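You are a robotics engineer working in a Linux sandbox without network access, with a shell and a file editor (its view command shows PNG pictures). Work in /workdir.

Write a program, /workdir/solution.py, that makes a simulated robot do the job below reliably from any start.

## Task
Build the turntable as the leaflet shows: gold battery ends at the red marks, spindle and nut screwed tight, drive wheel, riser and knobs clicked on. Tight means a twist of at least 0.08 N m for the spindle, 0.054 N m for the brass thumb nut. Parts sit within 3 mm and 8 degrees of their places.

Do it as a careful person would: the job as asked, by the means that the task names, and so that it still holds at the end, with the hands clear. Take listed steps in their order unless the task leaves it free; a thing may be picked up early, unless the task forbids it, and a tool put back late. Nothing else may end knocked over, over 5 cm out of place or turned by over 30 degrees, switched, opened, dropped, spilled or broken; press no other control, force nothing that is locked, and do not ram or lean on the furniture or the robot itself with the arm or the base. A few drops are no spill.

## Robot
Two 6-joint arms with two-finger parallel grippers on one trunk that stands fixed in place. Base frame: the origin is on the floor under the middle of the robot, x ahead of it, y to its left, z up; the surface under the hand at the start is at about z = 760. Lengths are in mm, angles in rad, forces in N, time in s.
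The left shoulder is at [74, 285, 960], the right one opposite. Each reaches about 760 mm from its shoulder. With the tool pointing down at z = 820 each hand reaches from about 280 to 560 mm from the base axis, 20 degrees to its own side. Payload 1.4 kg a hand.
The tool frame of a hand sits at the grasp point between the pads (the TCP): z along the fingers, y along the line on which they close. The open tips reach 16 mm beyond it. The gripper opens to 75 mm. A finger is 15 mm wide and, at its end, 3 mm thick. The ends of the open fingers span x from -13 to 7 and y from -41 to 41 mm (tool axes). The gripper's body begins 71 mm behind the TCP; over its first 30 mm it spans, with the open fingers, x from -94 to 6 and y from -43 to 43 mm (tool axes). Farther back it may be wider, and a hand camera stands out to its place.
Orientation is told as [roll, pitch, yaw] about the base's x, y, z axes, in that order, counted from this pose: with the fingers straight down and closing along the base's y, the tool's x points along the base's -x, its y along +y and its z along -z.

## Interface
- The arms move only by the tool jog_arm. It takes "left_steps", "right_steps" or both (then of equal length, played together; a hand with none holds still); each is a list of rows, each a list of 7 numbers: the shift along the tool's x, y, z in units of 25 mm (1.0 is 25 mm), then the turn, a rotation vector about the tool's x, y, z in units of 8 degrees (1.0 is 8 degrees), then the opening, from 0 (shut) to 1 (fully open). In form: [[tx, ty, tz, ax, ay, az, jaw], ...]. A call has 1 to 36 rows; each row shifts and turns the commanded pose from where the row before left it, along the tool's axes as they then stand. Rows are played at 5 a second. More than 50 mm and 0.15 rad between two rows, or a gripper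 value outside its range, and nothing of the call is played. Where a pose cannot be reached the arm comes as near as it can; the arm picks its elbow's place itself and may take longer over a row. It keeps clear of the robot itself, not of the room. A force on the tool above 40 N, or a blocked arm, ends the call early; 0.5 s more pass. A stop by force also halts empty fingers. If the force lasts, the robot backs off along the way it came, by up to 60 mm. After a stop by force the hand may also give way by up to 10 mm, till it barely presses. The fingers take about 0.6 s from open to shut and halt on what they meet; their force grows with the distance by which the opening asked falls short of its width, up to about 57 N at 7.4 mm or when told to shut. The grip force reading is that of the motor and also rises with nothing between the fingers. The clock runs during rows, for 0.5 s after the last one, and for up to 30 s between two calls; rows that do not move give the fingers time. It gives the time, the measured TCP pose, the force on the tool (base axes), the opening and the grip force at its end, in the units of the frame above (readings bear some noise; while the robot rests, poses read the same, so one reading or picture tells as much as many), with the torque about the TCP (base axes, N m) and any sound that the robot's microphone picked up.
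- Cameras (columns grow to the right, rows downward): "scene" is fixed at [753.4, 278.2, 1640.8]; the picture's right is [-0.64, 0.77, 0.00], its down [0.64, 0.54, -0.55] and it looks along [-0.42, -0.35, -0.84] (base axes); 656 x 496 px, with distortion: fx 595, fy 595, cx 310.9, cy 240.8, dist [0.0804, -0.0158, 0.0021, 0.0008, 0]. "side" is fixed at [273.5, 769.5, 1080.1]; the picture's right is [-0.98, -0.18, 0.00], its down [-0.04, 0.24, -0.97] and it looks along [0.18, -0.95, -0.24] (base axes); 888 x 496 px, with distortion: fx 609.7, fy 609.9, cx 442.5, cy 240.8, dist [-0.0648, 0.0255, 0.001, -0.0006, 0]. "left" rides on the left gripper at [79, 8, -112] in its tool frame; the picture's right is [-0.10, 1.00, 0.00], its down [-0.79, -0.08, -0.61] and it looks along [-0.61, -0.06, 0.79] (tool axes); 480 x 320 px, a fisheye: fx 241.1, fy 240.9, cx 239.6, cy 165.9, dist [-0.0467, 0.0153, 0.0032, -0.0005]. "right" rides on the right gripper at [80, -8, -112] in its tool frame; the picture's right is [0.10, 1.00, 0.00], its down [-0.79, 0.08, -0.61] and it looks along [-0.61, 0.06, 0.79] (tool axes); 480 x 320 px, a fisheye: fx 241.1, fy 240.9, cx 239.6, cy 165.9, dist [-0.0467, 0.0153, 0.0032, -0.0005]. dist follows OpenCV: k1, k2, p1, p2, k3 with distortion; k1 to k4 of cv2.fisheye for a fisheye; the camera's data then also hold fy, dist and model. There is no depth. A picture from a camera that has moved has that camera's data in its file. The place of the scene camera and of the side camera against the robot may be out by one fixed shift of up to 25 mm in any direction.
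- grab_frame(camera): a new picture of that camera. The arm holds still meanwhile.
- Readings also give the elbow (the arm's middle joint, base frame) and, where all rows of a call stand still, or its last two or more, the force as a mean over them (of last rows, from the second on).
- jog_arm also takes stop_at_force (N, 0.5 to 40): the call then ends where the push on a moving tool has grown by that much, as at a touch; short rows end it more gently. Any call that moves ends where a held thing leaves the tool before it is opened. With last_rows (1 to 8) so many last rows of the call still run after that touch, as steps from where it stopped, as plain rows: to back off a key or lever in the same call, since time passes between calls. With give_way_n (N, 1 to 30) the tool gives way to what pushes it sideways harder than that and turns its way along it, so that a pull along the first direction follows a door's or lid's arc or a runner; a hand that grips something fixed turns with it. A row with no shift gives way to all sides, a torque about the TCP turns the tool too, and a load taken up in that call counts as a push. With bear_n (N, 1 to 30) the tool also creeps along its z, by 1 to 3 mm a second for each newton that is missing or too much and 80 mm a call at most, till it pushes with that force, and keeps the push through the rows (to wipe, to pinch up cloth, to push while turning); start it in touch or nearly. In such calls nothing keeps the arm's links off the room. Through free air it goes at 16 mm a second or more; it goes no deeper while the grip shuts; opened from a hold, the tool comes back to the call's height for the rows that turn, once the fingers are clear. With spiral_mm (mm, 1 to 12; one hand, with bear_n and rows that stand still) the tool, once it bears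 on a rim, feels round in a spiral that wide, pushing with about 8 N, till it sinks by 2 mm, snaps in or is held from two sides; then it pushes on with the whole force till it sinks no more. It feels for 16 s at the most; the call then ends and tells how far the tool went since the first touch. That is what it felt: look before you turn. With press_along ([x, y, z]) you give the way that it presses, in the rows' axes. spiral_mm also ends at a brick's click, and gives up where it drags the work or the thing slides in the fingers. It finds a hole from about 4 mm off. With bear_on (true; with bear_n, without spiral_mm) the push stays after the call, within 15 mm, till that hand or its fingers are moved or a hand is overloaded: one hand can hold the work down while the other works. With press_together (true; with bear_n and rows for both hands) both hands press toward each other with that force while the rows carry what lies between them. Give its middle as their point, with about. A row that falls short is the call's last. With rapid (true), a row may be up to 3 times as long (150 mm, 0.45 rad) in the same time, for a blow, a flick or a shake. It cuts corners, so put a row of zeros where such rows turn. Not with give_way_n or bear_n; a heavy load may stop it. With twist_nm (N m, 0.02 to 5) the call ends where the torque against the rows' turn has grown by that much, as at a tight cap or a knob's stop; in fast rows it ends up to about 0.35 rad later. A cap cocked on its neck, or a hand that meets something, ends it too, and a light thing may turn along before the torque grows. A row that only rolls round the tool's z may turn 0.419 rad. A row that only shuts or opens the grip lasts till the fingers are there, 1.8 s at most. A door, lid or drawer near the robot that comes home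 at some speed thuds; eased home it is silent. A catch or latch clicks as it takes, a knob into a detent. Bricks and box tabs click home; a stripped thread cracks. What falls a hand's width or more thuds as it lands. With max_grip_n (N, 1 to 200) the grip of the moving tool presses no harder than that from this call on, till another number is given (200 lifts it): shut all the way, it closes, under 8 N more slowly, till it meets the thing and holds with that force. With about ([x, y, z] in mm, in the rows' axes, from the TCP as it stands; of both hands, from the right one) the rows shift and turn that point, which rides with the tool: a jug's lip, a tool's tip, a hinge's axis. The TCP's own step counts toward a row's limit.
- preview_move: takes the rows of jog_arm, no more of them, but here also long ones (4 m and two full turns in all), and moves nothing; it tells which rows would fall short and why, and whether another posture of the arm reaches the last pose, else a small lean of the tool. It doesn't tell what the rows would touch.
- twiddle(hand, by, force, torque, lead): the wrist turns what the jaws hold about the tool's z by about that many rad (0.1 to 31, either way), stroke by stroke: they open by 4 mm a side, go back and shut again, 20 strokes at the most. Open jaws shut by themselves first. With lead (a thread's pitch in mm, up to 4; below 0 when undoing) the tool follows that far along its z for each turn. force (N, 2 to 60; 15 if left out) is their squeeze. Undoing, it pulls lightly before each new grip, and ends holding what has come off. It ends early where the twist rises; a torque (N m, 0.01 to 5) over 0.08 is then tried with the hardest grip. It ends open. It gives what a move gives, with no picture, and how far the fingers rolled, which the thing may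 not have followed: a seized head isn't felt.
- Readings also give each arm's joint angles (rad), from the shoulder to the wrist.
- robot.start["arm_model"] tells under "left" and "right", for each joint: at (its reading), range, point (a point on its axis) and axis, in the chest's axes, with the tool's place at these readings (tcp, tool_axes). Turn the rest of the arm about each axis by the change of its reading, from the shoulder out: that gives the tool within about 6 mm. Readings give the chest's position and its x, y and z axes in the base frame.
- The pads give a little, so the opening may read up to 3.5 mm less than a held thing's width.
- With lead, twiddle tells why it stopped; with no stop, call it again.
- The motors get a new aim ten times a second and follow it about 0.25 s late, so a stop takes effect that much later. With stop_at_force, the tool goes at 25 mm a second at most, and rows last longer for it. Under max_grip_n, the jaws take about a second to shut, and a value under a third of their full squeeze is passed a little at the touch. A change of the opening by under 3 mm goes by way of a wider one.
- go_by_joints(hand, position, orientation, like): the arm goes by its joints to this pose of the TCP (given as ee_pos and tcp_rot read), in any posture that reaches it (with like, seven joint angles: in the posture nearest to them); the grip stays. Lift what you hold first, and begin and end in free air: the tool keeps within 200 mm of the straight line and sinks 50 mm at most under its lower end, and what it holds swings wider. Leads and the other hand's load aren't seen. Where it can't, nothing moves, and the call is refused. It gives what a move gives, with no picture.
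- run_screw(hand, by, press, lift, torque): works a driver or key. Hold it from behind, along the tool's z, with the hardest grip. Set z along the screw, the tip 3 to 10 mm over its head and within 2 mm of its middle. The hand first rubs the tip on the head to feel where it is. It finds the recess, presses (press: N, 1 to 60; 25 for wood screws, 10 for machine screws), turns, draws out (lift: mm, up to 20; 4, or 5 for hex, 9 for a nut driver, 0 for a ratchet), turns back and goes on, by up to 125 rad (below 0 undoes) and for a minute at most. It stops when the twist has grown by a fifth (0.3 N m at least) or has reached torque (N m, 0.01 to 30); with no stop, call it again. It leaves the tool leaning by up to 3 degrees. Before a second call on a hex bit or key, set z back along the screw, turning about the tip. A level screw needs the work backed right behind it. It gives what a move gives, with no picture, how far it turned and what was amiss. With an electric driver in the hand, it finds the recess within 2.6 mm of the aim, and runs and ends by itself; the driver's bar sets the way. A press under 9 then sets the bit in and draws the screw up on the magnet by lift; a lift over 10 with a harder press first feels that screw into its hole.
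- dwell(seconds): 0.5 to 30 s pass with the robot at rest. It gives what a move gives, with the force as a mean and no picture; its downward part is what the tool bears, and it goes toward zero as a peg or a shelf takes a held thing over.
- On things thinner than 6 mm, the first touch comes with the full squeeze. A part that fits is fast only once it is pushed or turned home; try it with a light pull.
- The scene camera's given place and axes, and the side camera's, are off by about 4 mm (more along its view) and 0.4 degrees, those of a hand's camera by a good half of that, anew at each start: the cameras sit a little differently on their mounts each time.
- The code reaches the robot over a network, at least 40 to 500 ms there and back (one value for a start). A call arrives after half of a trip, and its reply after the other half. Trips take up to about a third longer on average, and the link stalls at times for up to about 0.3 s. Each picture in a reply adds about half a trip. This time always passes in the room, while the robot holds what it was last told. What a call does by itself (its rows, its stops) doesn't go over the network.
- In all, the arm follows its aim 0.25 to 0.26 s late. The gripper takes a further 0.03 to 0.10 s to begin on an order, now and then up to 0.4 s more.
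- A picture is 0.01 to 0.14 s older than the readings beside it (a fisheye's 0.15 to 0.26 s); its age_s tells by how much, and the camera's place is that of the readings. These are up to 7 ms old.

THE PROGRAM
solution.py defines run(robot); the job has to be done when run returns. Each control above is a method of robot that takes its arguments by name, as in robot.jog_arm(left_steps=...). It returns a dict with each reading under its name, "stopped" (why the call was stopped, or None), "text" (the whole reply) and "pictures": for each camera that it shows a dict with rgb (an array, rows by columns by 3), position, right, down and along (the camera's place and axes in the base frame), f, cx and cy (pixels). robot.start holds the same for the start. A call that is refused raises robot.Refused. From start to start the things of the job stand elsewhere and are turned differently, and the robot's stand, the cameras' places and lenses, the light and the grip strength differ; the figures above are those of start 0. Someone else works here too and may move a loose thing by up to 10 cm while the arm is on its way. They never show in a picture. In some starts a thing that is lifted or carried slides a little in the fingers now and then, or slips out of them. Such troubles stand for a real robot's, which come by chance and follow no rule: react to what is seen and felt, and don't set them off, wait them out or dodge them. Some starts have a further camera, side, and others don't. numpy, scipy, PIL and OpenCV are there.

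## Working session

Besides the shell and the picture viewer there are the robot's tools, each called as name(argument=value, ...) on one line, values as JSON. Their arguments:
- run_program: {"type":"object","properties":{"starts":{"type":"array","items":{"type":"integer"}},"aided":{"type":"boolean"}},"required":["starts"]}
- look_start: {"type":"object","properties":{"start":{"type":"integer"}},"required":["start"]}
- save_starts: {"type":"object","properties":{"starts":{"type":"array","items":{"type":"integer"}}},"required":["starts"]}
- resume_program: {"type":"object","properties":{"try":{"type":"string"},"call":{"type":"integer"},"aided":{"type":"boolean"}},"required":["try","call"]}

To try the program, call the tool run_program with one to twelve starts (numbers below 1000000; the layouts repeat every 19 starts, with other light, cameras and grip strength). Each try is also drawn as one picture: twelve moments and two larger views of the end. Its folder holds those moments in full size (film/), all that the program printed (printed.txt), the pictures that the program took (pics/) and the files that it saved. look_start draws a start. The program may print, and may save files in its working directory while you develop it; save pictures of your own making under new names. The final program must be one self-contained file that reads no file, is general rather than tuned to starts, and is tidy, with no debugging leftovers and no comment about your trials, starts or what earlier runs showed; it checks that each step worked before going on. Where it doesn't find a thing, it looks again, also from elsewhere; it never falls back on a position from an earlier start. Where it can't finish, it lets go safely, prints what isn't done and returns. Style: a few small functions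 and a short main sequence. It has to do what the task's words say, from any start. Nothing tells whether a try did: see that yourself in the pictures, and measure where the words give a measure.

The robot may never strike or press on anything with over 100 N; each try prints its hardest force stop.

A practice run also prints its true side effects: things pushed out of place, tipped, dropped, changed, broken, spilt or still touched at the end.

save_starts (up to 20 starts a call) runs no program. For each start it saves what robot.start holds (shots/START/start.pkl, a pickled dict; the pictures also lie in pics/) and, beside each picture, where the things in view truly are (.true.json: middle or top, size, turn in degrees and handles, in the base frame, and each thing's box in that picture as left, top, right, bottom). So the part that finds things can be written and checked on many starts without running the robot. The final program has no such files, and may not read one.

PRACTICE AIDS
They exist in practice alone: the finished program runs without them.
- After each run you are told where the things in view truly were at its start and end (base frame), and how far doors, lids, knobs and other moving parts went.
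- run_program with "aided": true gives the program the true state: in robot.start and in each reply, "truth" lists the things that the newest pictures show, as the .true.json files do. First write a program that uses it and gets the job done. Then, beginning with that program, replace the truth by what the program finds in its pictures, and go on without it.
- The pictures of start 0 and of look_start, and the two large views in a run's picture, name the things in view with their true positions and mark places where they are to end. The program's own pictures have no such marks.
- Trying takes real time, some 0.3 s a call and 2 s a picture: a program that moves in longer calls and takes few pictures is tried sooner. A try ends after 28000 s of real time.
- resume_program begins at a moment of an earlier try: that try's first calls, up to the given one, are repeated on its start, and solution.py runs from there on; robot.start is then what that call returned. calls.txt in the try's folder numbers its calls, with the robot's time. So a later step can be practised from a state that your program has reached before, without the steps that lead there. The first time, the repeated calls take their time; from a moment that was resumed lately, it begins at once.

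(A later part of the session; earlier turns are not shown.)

```bash
cd /workdir; cat src/e_bench.py src/f_plan.py
```

```text
from d_arm import *


# ---------------------------------------------------------------- finding things

SLIDING = doubt((1, 1, 0), (0, 0, 1))
LIKELY, SURE, PLAIN, CELL = 0.55, 0.85, 1.4, 1.5


def guess_mat(pictures):
    """The mat's rough pose: a green rectangle with the base on its middle."""
    cell, corner = 6, np.array([0, -800, TABLE_TOP + MAT_TOP])
    ground = corner + cell * np.stack([*np.indices((160, 267)), np.zeros((160, 267))], -1)
    votes = 0
    for picture in pictures:
        pixels = picture.pixels(ground)
        votes = votes + (picture.sample(pixels, np.float32(picture.green)) - 0.2) * picture.shows(pixels)
    best = 0, None
    for angle in sorted(range(-40, 41, 4), key=abs):
        x, y = np.moveaxis((np.stack(np.indices((91, 141)), -1) - (45, 70)) * cell @ spin(Z, angle)[:2, :2], -1, 0)
        shape = 2.0 * ((abs(x) < 118) & (abs(y) < 348) & (np.hypot(x - 17, y) > 86)) - ((abs(x) < 150) & (abs(y) < 400))
        _, score, _, (column, row) = cv2.minMaxLoc(cv2.filter2D(votes, -1, shape, borderType=cv2.BORDER_CONSTANT))
        if score > best[0]:
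            best = score, pose(ground[row, column] - MAT_TOP * Z) @ spin(Z, angle)
    expect(best[0] > 0, "the mat is not in sight")
    return best[1]


def off_mat(places):
    """The way from the mat to places that are given in its axes."""
    return (places - np.clip(places, -MAT_HALF, MAT_HALF)) * (1, 1, 0)


class Bench:
    """What is known of the table: the arms, the mat, the base and the parts."""

    def __init__(self, arms, mat_frame):
        self.mat, self.base = make_mat(mat_frame), make_base(mat_frame @ pose(16.6 * X))
        self.room, self.stand = make_room(mat_frame), make_stand(None)
        self.arms, self.parts, self.album = arms, make_parts(), []
        for part in self.parts:
            if part.stand is not None:
                part.carrier, part.local = self.mat, part.stand

    def things(self, *but):
        """All whose place is known and that is in no hand."""
        return [thing for thing in (self.mat, self.base, *self.parts)
                if thing.local is not None and thing.carrier not in self.arms and thing not in but]

    def obstacles(self, *but):
        """The things, the room and the robot's stand, which is placed by where the hands truly get to in mid-range."""
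        left, right = (arm.tool(backward(pose((340, -100 * arm.sign, -110)) @ DOWN))[:3, 3] for arm in self.arms)
        self.stand.frame = pose((left + right) / 2, Z * np.arctan2(right[0] - left[0], left[1] - right[1])) @ pose((-340, 0, 110))
        return [self.room, self.stand, *self.things(*but)]

    def screens(self, *but):
        """All that may hide something from a camera."""
        return self.obstacles(*but)[1:]

    def loads(self, arm):
        return [part for part in self.parts if part.carrier is arm]

    def look(self, arm):
        """A picture from the hand's camera, placed by the mat, the base and what they carry; corrects the arm and the base."""
        picture, before = arm.picture()
        kit = [self.mat, self.base, *(part for part in self.things() if part.carrier)]
        best, screens = (0.42, picture.frame, self.base.frame, None), [*self.loads(arm), *self.screens(*kit)]
        for picture.frame, self.base.frame, slid in self.guesses(picture):
            guess = picture.frame
            for reaches in ((10, 8, 6), (7, 5, 4)):
                Edges(picture, kit, screens, 5).align({picture: 4 * before, self.base: 9 * slid * SLIDING}, reaches)
            edges = Edges(picture, kit, screens)
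            after = edges.align({picture: before, self.base: SLIDING / 4}, priors=[guess, self.base.frame])[picture]
            match = min(edges.share(credit=40), edges.share(self.base, 60) - 0.1) - 0.08 * slid
            if match > best[0]:
                best = match + 0.03, picture.frame, self.base.frame, after
            if match > 0.6:
                break
        _, picture.frame, self.base.frame, after = best
        if after is None:
            arm.doubt = arm.doubt + arm.FIRST_DOUBT / 100
            raise Mishap("the kit is not where the picture should show it")
        arm.learn(picture.frame, before, after)
        self.album = [*self.album[-2:], picture]
        return picture

    def guesses(self, picture):
        """Where the camera and the base may be, and whether the base slid: as believed, or one moved to match the edges."""
        camera, base = picture.frame, self.base.frame
        yield camera, base, False
        yield camera, base, True
        picture.frame, self.base.frame = camera, base
        slides = base @ np.vstack([shifts_within(104, 104, 0, 4) @ spin(Z, angle) for angle in range(-30, 31, 5)]) @ inverse(base)
        slides = slides[np.argsort(-Edges(picture, [self.base], self.things(), 9).scores(slides, 2.5))]
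        turns = camera @ poses(0, np.radians(shifts_within(15, 15, 7, 1)[:, :3, 3] * (1, 1, 2))) @ inverse(camera)
        turns = turns[np.argsort(-Edges(picture, self.things(), spacing=9).scores(turns, 2.5))]
        for turn, slide in zip(turns[:15:3], slides[::3]):
            yield inverse(turn) @ camera, base, False
            yield camera, slide @ base, True

    def heights(self, points, *but):
        """How high over the table the things rise at these points."""
        eye = apply(self.mat.frame, 1e5 * Z)
        rays = unit(points - eye)
        return np.maximum(1e5 + trace(self.things(*but), eye, rays)[0] * rays[:, 2], 0)

    def place(self, part):
        """Where the part's middle is, in the mat's axes."""
        return apply(inverse(self.mat.frame) @ part.frame, part.middle)

    def misfit(self, part):
        """How far the part is beside its site and over it, and by how many degrees it is turned from it."""
        site = self.base.frame @ part.site
        offset, cosines = (part.frame - site)[:3, 3], np.diag(inverse(site) @ part.frame)
        cosine = {"board": cosines.min(), "roller": abs(cosines[2])}.get(part.name, cosines[2])
        return np.hypot(*offset[:2]), offset[2], np.degrees(np.arccos(np.clip(cosine, -1, 1)))

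    def entered(self, part):
        """Whether the part has found its way into its site, however far."""
        return np.less(self.misfit(part), (4, part.depth - 0.5, 10)).all()


def sight(bench, picture, points):
    """How well a picture shows these points: from 1 for straight down to 0 for not at all."""
    steepness = unit(points - picture.frame[:3, 3])[:, 2] ** 4
    return steepness * picture.shows(picture.pixels(points)) * np.isinf(picture.trace([bench.stand], points)[0])


def evidence(picture, points, known, colours):
    """From -1 to 1, how much more the picture at these points is like one of the colours than like the known ones."""
    seen = picture.sample(picture.pixels(points)[None], picture.tints)[0]
    known, *sought = (np.linalg.norm(seen - tint(colour), axis=1) for colour in (known, *colours))
    return (known - np.min(sought, axis=0)) / (known + np.min(sought, axis=0) + 0.1)


def hunches(bench, part, pictures):
    """The places, in the mat's axes, where the pictures show most of the part's colours."""
    places = shifts_within(164, 480, 0, 4)[:, :3, 3] + (-28, 0, 9)
    places[:, 2] += bench.heights(apply(bench.mat.frame, places), part).clip(MAT_TOP, FLOOR)
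    points, votes, sights = apply(bench.mat.frame, places), np.zeros(len(places)), 0.1
    for picture in pictures:
        weights, known = sight(bench, picture, points), picture.trace(bench.screens(part), points)[1]
        votes += weights * evidence(picture, points, known, {solid.colour for solid in part.solids}).clip(0)
        votes += weights * picture.odd_at(points[None])[0].clip(0)
        sights += weights
    chart = (votes / sights / (1 + np.linalg.norm(off_mat(places), axis=1) / 100)).reshape(241, -1)
    chart = cv2.GaussianBlur(chart, (0, 0), part.bulk / 7) - cv2.GaussianBlur(chart, (0, 0), part.bulk / 2.5)
    peaks = (chart * (chart == cv2.dilate(chart, np.ones((7, 7))))).ravel()
    return places[np.argsort(-peaks)[:min(5, np.count_nonzero(peaks > max(0.01, peaks.max() / 3)))]]


def best_views(bench, pictures, point):
    """Up to three of the pictures, those that show the ground round a point best."""
    sights = [sight(bench, picture, point + shifts_within(16, 16, 0, 8)[:, :3, 3]) for picture in pictures]
    sights = np.array([each.mean() * (each > 0).mean() ** 2 for each in sights])
    return [pictures[index] for index in np.argsort(-sights)[:3] if sights[index] > sights.max() / 4]


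def resting_poses(bench, part, place):
    """For each way that the part may be turned, the poses near a place in which it would rest on whatever is there."""
    reach, radius, step = int(4 + 0.4 * part.size), int(part.size / CELL / 2 + 1) * 2, max(6, 170 / part.size)
    stable = part.stable_tilts()
    tilts = np.unique(np.hstack([0, *(np.linspace(a, b, int((b - a) / step + 2)) for a, b in zip(stable, stable[1:]))]))
    leans = np.array([part.resting(tilt) for tilt in (-step, *tilts, tilts[-1] + step)])
    cells = 2 * np.argwhere(np.ones((radius + 1, radius + 1)))[::1 + radius // 25]
    rays = unit(np.c_[(cells - radius) * CELL, np.full(len(cells), 1e6)])
    bellies = [np.float32(trace([part.ghost(lean)], -1e6 * Z, rays)[0] - 1e6) for lean in leans]
    points = shifts_within(reach + radius, reach + radius, 0, 1)[:, [1, 0, 2], 3] * CELL
    for heading in np.linspace(0, 360, int(360 / step) if tilts.any() else 1, endpoint=False):
        frame = bench.mat.frame @ pose(place * (1, 1, 0)) @ spin(Z, heading)
        ground = np.float32(bench.heights(apply(frame, points), part)).reshape(2 * (reach + radius) + 1, -1)
        under = np.lib.stride_tricks.sliding_window_view(ground, (2 * reach + 1,) * 2)[tuple(cells.T)]
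        lifts = np.array([(under[belly < 999] - belly[belly < 999, None, None]).max(0) for belly in bellies])
        middles = lifts + (leans[:, 2] @ np.r_[part.middle, 1])[:, None, None]
        for lean, lift, rests in zip(leans[1:], lifts[1:], middles[1:-1] < np.minimum(middles[:-2], middles[2:]) + 0.2):
            if rests.any() and (not heading or abs(lean[2, 2]) < 0.9999 or part.name == "board"):
                places = np.c_[(np.argwhere(rests) - reach) * CELL, lift[rests]]
                yield frame @ poses(places, 0 * places) @ lean


def oddness(part, frames, views, beside=0):
    """How much that is foreign in the pictures the part would cover in these poses, which are turned alike,
    less that share of what it would leave beside it."""
    middles, total = frames[:, :3] @ np.r_[part.middle, 1], np.zeros(len(frames))
    around = shifts_within(9, 9, 0, 1)[:, :3, 3] * part.size / 7
    for picture in views:
        covered = np.isfinite(picture.trace([part.ghost(frames[len(frames) // 2])], middles[len(frames) // 2] + around)[0])
        total += picture.odd_at(middles[:, None] + around[covered]).sum(1)
        if beside:
            total -= beside * picture.odd_at(middles[:, None] + around[~covered]).clip(0).sum(1)
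    return total * (part.size / 7) ** 2 / part.area / max(len(views), 1)


def distinct(part, frames, count):
    """The first few of these poses that differ from each other."""
    chosen = []
    for frame in frames:
        if len(chosen) < count and not any(part.alike(frame, other, 4) for other in chosen):
            chosen.append(frame)
    return chosen


def likely_poses(bench, part, views, place):
    """The resting poses near a place that best account for the pictures' oddities and edges: some stable, some leaning."""
    covering, found = [(oddness(part, frames, views), frames) for frames in resting_poses(bench, part, place)], []
    for scores, frames in covering[:1] + sorted(covering[1:], key=lambda each: -each[0].max())[:200]:
        best = np.argsort(-scores)[:80]
        for picture in views:
            edges = Edges(picture, [part.ghost(frames[best[0]])], [bench.mat, bench.base], 3)
            scores[best] += edges.scores(frames[best] @ inverse(frames[best[0]]), 1.5) * 2 / len(views)
        found.append((scores.max(), frames[scores.argmax()]))
    ranked, chosen = np.array([frame for _, frame in sorted(found, key=lambda each: -each[0])]), []
    for tilt in part.stable_tilts():
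        stable = abs(ranked[:, 2, :3] - part.resting(tilt)[2, :3]).max(1) < 0.01
        ranked, chosen = ranked[~stable], chosen + distinct(part, ranked[stable], 4 if tilt % 180 else 1)
    return chosen + distinct(part, ranked, 5)


def confirm(bench, part, frame, views, freedom, credit=0):
    """Fit the part from this pose to some pictures; gives how well its edges and colours then match, and its pose.

    With credit, a part that is mostly hidden passes."""
    ghost, screens = part.ghost(frame), bench.screens(part)
    for reaches in ((4, 3), (2,)):
        left, match = freedom, 0
        for picture in map(copy.copy, views):
            edges = Edges(picture, [ghost], screens, 1)
            left = edges.align({ghost: left, picture: doubt(0.4, 0) * (len(views) > 1)}, reaches)[ghost]
            points = apply(ghost.frame, part.middle) + shifts_within(15, 15, 0, 1)[:, :3, 3] * part.size / 10
            (depth, colours), (behind, known) = picture.trace([ghost], points), picture.trace(screens, points)
            shown, matt = picture.shows(picture.pixels(points)) & (depth < behind), 1 - colours[:, 3] ** 4
            likeness = evidence(picture, points, known, [colours]).clip(-matt, matt + (known == GREEN).all(1))
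            match += edges.share(credit=credit) + likeness[shown].sum() / (shown.sum() + 10)
    return match / (len(views) + 0.1), ghost.frame


def best_fit(bench, part, frames, views):
    """Fit the part from each of these poses, as it rests there and askew; gives the best rating and its pose.

    A pose rates lower if it neither stands nor lies, and if the fingers have missed the part in one like it."""
    def rated(start, freedom, handicap):
        match, frame = confirm(bench, part, start, views, freedom)
        handicap += 0.1 * (round(frame[2, 2], 3) not in (0, 1)) + 0.1 * sum(part.alike(frame, miss, 30) for miss in part.misses[-2:])
        return match + min(oddness(part, frame[None], views, 0.3)[0], 0.3) - handicap, frame

    resting = sorted((rated(frame, 9 * SLIDING, 0) for frame in frames), key=lambda fit: -fit[0])
    return max(resting + [rated(frame, doubt(3, 8), 0.15) for _, frame in resting[:4]], key=lambda fit: fit[0])


def search(bench, part, pictures, least, loyalty=0.0):
    """Look for a part all over some pictures, with so much favour for its believed place; tells whether it was found."""
    for picture in pictures:
        picture.mark_oddities(bench.screens(part))
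    berths = [raised(bench.base.frame @ part.site, height) for height in (0, 4, 8)]
    berths += [] if part.stand is None else [bench.mat.frame @ part.stand]
    fits = [best_fit(bench, part, [frame], best_views(bench, pictures, frame[:3, 3])) for frame in berths]
    for place in hunches(bench, part, pictures):
< truncated lines 258-368 >
...osts[1] < EASY).sum(1, keepdims=True).clip(1)
    graph = np.zeros((len(stops) + 2 * grips,) * 2)
    while True:
        graph[:len(stops), len(stops):] = costs.min(2)
        total, after = dijkstra(graph, False, 1, True)
        if np.isinf(total[0]):
            return np.inf, None, None, None, None
        stop, visits = 0, []
        while stop != 1:
            grip, ends = after[stop] - len(stops), (stop, after[after[stop]])
            visits += [(end, grip, costs[end, grip].argmin()) for end in ends]
            stop = ends[1]
        holds = [part.holds[grip % grips, turn] for _, grip, turn in visits]
        if checked.issuperset(visits):
            return total[0], bench.arms[visits[0][1] // grips], visits[1][0], *holds[:2]
        for visit, hold in zip(visits, holds):
            stop, arm = visit[0], bench.arms[visit[1] // grips]
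            if visit not in checked and stop == 0:
                costs[visit] += roomiest_grip(bench, arm, part, hold)[0]
            elif visit not in checked:
                gap = part.width_in(hold) + (MARGIN // 2 if stop == 1 else MARGIN)
                costs[visit] += hindrance(bench, arm, stops[stop] @ hold, gap, obstacles)
        checked.update(visits)


def free_places(bench, part, near):
    """Points on the mat where there is room to set the part down, the nearest first."""
    places = apply(bench.mat.frame, shifts_within(90, 300, 0, 30)[:, :3, 3] + MAT_TOP * Z)
    room = Thing("room", [Tube(part.size + 12, 2, 50, GREY)])
    return (place for place in sorted(places, key=lambda place: np.linalg.norm(place - near))
            if clearance(room, pose(place), bench.things(part), 1) > 0)


def plan_leg(bench, part):
    """The arm that takes the part next, its hold on it, the thing that the part goes to and its pose on that."""
    stops = [part.frame, bench.base.frame @ part.site]
    cost, arm, end, hold, last_hold = cheapest_route(bench, part, stops)
    if cost > 20 and part.name != "board" and not bench.entered(part):
        places = list(itertools.islice(free_places(bench, part, bench.base.frame[:3, 3]), 24))
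        for attitude in map(part.resting, part.stable_tilts()):
            lying = abs(attitude[2, 2]) < 0.2
            if abs(attitude[2, 2] - part.site[2, 2]) < 0.1 or (lying and part.frame[2, 2] < 0.5):
                stops += [pose(place) @ spin(Z, angle) @ attitude for place in places for angle in range(0, 360, 45 if lying else 360)]
        cost, arm, end, hold, last_hold = cheapest_route(bench, part, stops)
    expect(np.isfinite(cost), "no hand can take it to its place")
    target = bench.base if end == 1 else bench.mat
    part.frame = part.frame @ hold @ inverse(last_hold)
    return arm, last_hold, target, inverse(target.frame) @ stops[end]


def room_at(bench, arm, tool, obstacles, enough):
    """How near the hand and its load come to anything with the tool at this pose."""
    gap = round(max(arm.gap, arm.opening))
    for thing in (make_hand(gap), make_hand(gap, True), *bench.loads(arm)):
        enough = clearance(thing, tool @ thing.local, obstacles, enough)
    return min(enough, own_room(arm, tool, gap))


def over(bench, tool):
    """The tool's pose raised till the fingertips are above all that stands near them."""
    top = TABLE_TOP + bench.heights(tool[:3, 3] + shifts_within(32, 32, 0, 4)[:, :3, 3]).max()
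    return raised(tool, max(HOVER, top + TIP + 10 - tool[2, 3]))


def travel(bench, arm, frame):
    """Take the tool to a pose on the flattest arch that keeps the hand and its load clear."""
    obstacles, joints, ways = bench.obstacles(), arm.solve(frame), []
    count = max(strides(arm.frame, frame, 22), int(abs(joints - arm.joints).max() / 0.12) + 1)
    direct = np.array([arm.tool(each) for each in np.linspace(arm.joints, joints, count + 1)])
    arch = np.minimum(1, 0.4 + np.minimum(np.arange(count + 1), np.arange(count, -1, -1)) / 5)
    for up, ahead in ((0, 0), (20, 0), (45, 0), (45, -50), (45, 50), (90, 0), (90, 80), (150, 0)):
        path = np.clip(arm.solve(poses(np.outer(arch, (ahead, 0, up)), 0 * direct[:, 0, :3]) @ direct), LOWEST, HIGHEST)
        room = 12
        for each in path[1:-1]:
            room = room_at(bench, arm, arm.tool(each), obstacles, room)
        ways.append((room, [*path, joints] if up else path[1:]))
        if room == 12:
            break
    arm.follow(np.array(max(ways, key=lambda way: way[0])[1]))


def make_way(bench, arm=None):
    """Send every other arm home."""
    for other in bench.arms:
        if other is not arm and abs(other.joints - other.home).max() > 0.1:
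            travel(bench, other, other.tool(other.home))


def peer(bench, point, distance, arms):
    """Take a picture of a point with the arm that sees it most easily, from above and from elsewhere than the last ones."""
    aims = np.array([spin(Z, yaw) @ spin(Y, 180 - tilt) for yaw in range(-120, 121, 15) for tilt in range(-30, 41, 10)])
    tools, obstacles, choices = pose(point) @ aims @ pose((-35, 0, -distance)), bench.obstacles(), []
    for arm in arms:
        eyes = (tools @ arm.mount)[:, :3, 3]
        costs = effort(arm, tools) + 20 * (1 - unit(eyes - point)[:, 2]) + abs(arm.solve(tools) - arm.joints).max(1)
        costs += sum(8 / (1 + ((eyes - seen.frame[:3, 3]) ** 2).sum(1) / 35 ** 2) for seen in bench.album)
        choices += [(cost, arm, tool) for cost, tool in zip(costs, tools) if np.isfinite(cost)]
    for _, arm, tool in sorted(choices, key=lambda choice: choice[0]):
        if hindrance(bench, arm, raised(tool, -8), OPEN, obstacles) < 0.1:
            make_way(bench, arm)
            arm.opening = OPEN
            travel(bench, arm, tool)
            return bench.look(arm)
    raise Mishap("no camera can be taken there")


def views(bench, places, distance=120, arms=None):
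    """Pictures of these places, given in the mat's axes, as far as they can be had."""
    pictures = []
    for place in places:
        with contextlib.suppress(Mishap):
            pictures.append(peer(bench, apply(bench.mat.frame, place), distance, arms or bench.arms))
    return pictures
```

```bash
cd /workdir; ls runs | tail -60; ls runs/036_start434 | head; sed -n 555,600p runs/036_start434/calls.txt | cut -c1-200; grep -n -E "nut" runs/028_start2021/notes.txt | head -40
```

```text
027_start3015
028_start117
028_start119
028_start121
028_start130
028_start2021
028_start2030
028_start4002
028_start4007
029_start133
029_start134
029_start141
029_start142
029_start143
029_start144
029_start148
029_start151
030_start119
030_start130
030_start134
030_start151
031_start119
031_start134
031_start144
031_start151
032_start380
032_start382
032_start383
032_start384
032_start385
032_start386
032_start387
032_start392
032_start393
032_start394
032_start396
032_start397
033_start399
033_start401
033_start402
033_start403
033_start404
033_start405
033_start406
033_start411
033_start412
033_start413
033_start415
033_start416
035_start404
036_start418
036_start422
036_start423
036_start424
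036_start426
036_start427
036_start428
036_start431
036_start434
036_start435
calls.txt
film
film.png
pics
printed.txt
solution.py
555 1077.0 s jog_arm
556 1078.0 s jog_arm
557 1079.4 s jog_arm
558 1081.0 s jog_arm
559 1081.1 s grab_frame
560 1082.6 s jog_arm
561 1082.6 s grab_frame
562 1088.8 s jog_arm
563 1088.8 s grab_frame
564 1091.8 s jog_arm
565 1091.8 s grab_frame
566 1098.4 s jog_arm
567 1098.5 s grab_frame
568 1100.4 s jog_arm
569 1102.0 s jog_arm
570 1102.1 s grab_frame
571 1104.2 s jog_arm
572 1105.2 s jog_arm
573 1109.8 s jog_arm
574 1110.7 s jog_arm
575 1117.1 s jog_arm
576 1117.2 s grab_frame
577 1121.7 s go_by_joints
578 1122.5 s go_by_joints
579 1123.3 s go_by_joints
580 1124.0 s go_by_joints
581 1124.8 s go_by_joints
582 1126.6 s jog_arm
583 1134.7 s jog_arm
584 1135.7 s jog_arm
585 1142.0 s jog_arm
586 1142.1 s grab_frame
587 1143.2 s go_by_joints
588 1144.0 s go_by_joints
589 1145.8 s jog_arm
590 1153.4 s jog_arm
591 1154.4 s jog_arm
592 1160.7 s jog_arm
593 1160.7 s grab_frame
594 1164.5 s go_by_joints
595 1165.3 s go_by_joints
596 1166.1 s go_by_joints
597 1166.9 s go_by_joints
598 1168.5 s jog_arm
599 1175.7 s jog_arm
600 1176.7 s jog_arm
18:#34 SEARCH nut 11 1.69 [-142.8,61.1,6.] tilt 0  cpu 6.3
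500:#784 PLAN nut 13 left (-5, -20) base (-5, 70) t=1661
502:#786   spot nut 1.30 1.30 167 [0.1,-0.6,0.]
506:#791   spot nut 1.13 1.13 110 [-0.2,-0.2,-0.]
507:#794 DROP nut 4 15 [314.7,174.2,852.6]
509:#797 FIND nut t=1682
512:#801 SEARCH nut 2 1.54 [-156.8,45.8,6.] tilt 0  cpu 1.5
515:#805 SEARCH nut 2 1.63 [-156.4,46.4,6.] tilt 0  cpu 1.2
516:#805 PLAN nut 13 left (-5, -30) base (-5, 70) t=1693
518:#807   spot nut 1.28 1.28 160 [-0.2,-0.4,0.]
522:#812   spot nut 1.25 1.25 108 [-0.2,-0.1,-0.]
529:#827 DIP nut 0 [0.,0.] [0.2,0.4,-5.7]
757:#1094 FIND nut t=2213
760:#1098 SEARCH nut 2 1.67 [16.2,0.4,80.] tilt 0 ENTERED cpu 3.5
763:#1102 SEARCH nut 2 1.75 [16.3,0.6,76.] tilt 0 ENTERED cpu 5.4
764:#1102 PLAN nut 13 left (-5, 70) base (-5, 70) t=2229
766:#1104   spot nut 1.27 1.27 154 [0.,-0.5,0.]
770:#1109   spot nut 1.06 1.06 93 [0.4,-0.3,-0.]
950:#1308 FIND nut t=2526
953:#1312 SEARCH nut 2 1.72 [16.,0.1,80.] tilt 0 ENTERED cpu 5.3
956:#1316 SEARCH nut 2 1.73 [16.,-0.2,76.] tilt 0 ENTERED cpu 5.2
957:#1316 PLAN nut 13 left (0, -110) base (0, -110) t=2543
959:#1318   spot nut 1.41 1.41 149 [0.4,0.7,0.]
963:#1325   spot nut 1.35 1.35 93 [-0.3,0.2,-0.]
989:#1357 GAVE UP nut 
```

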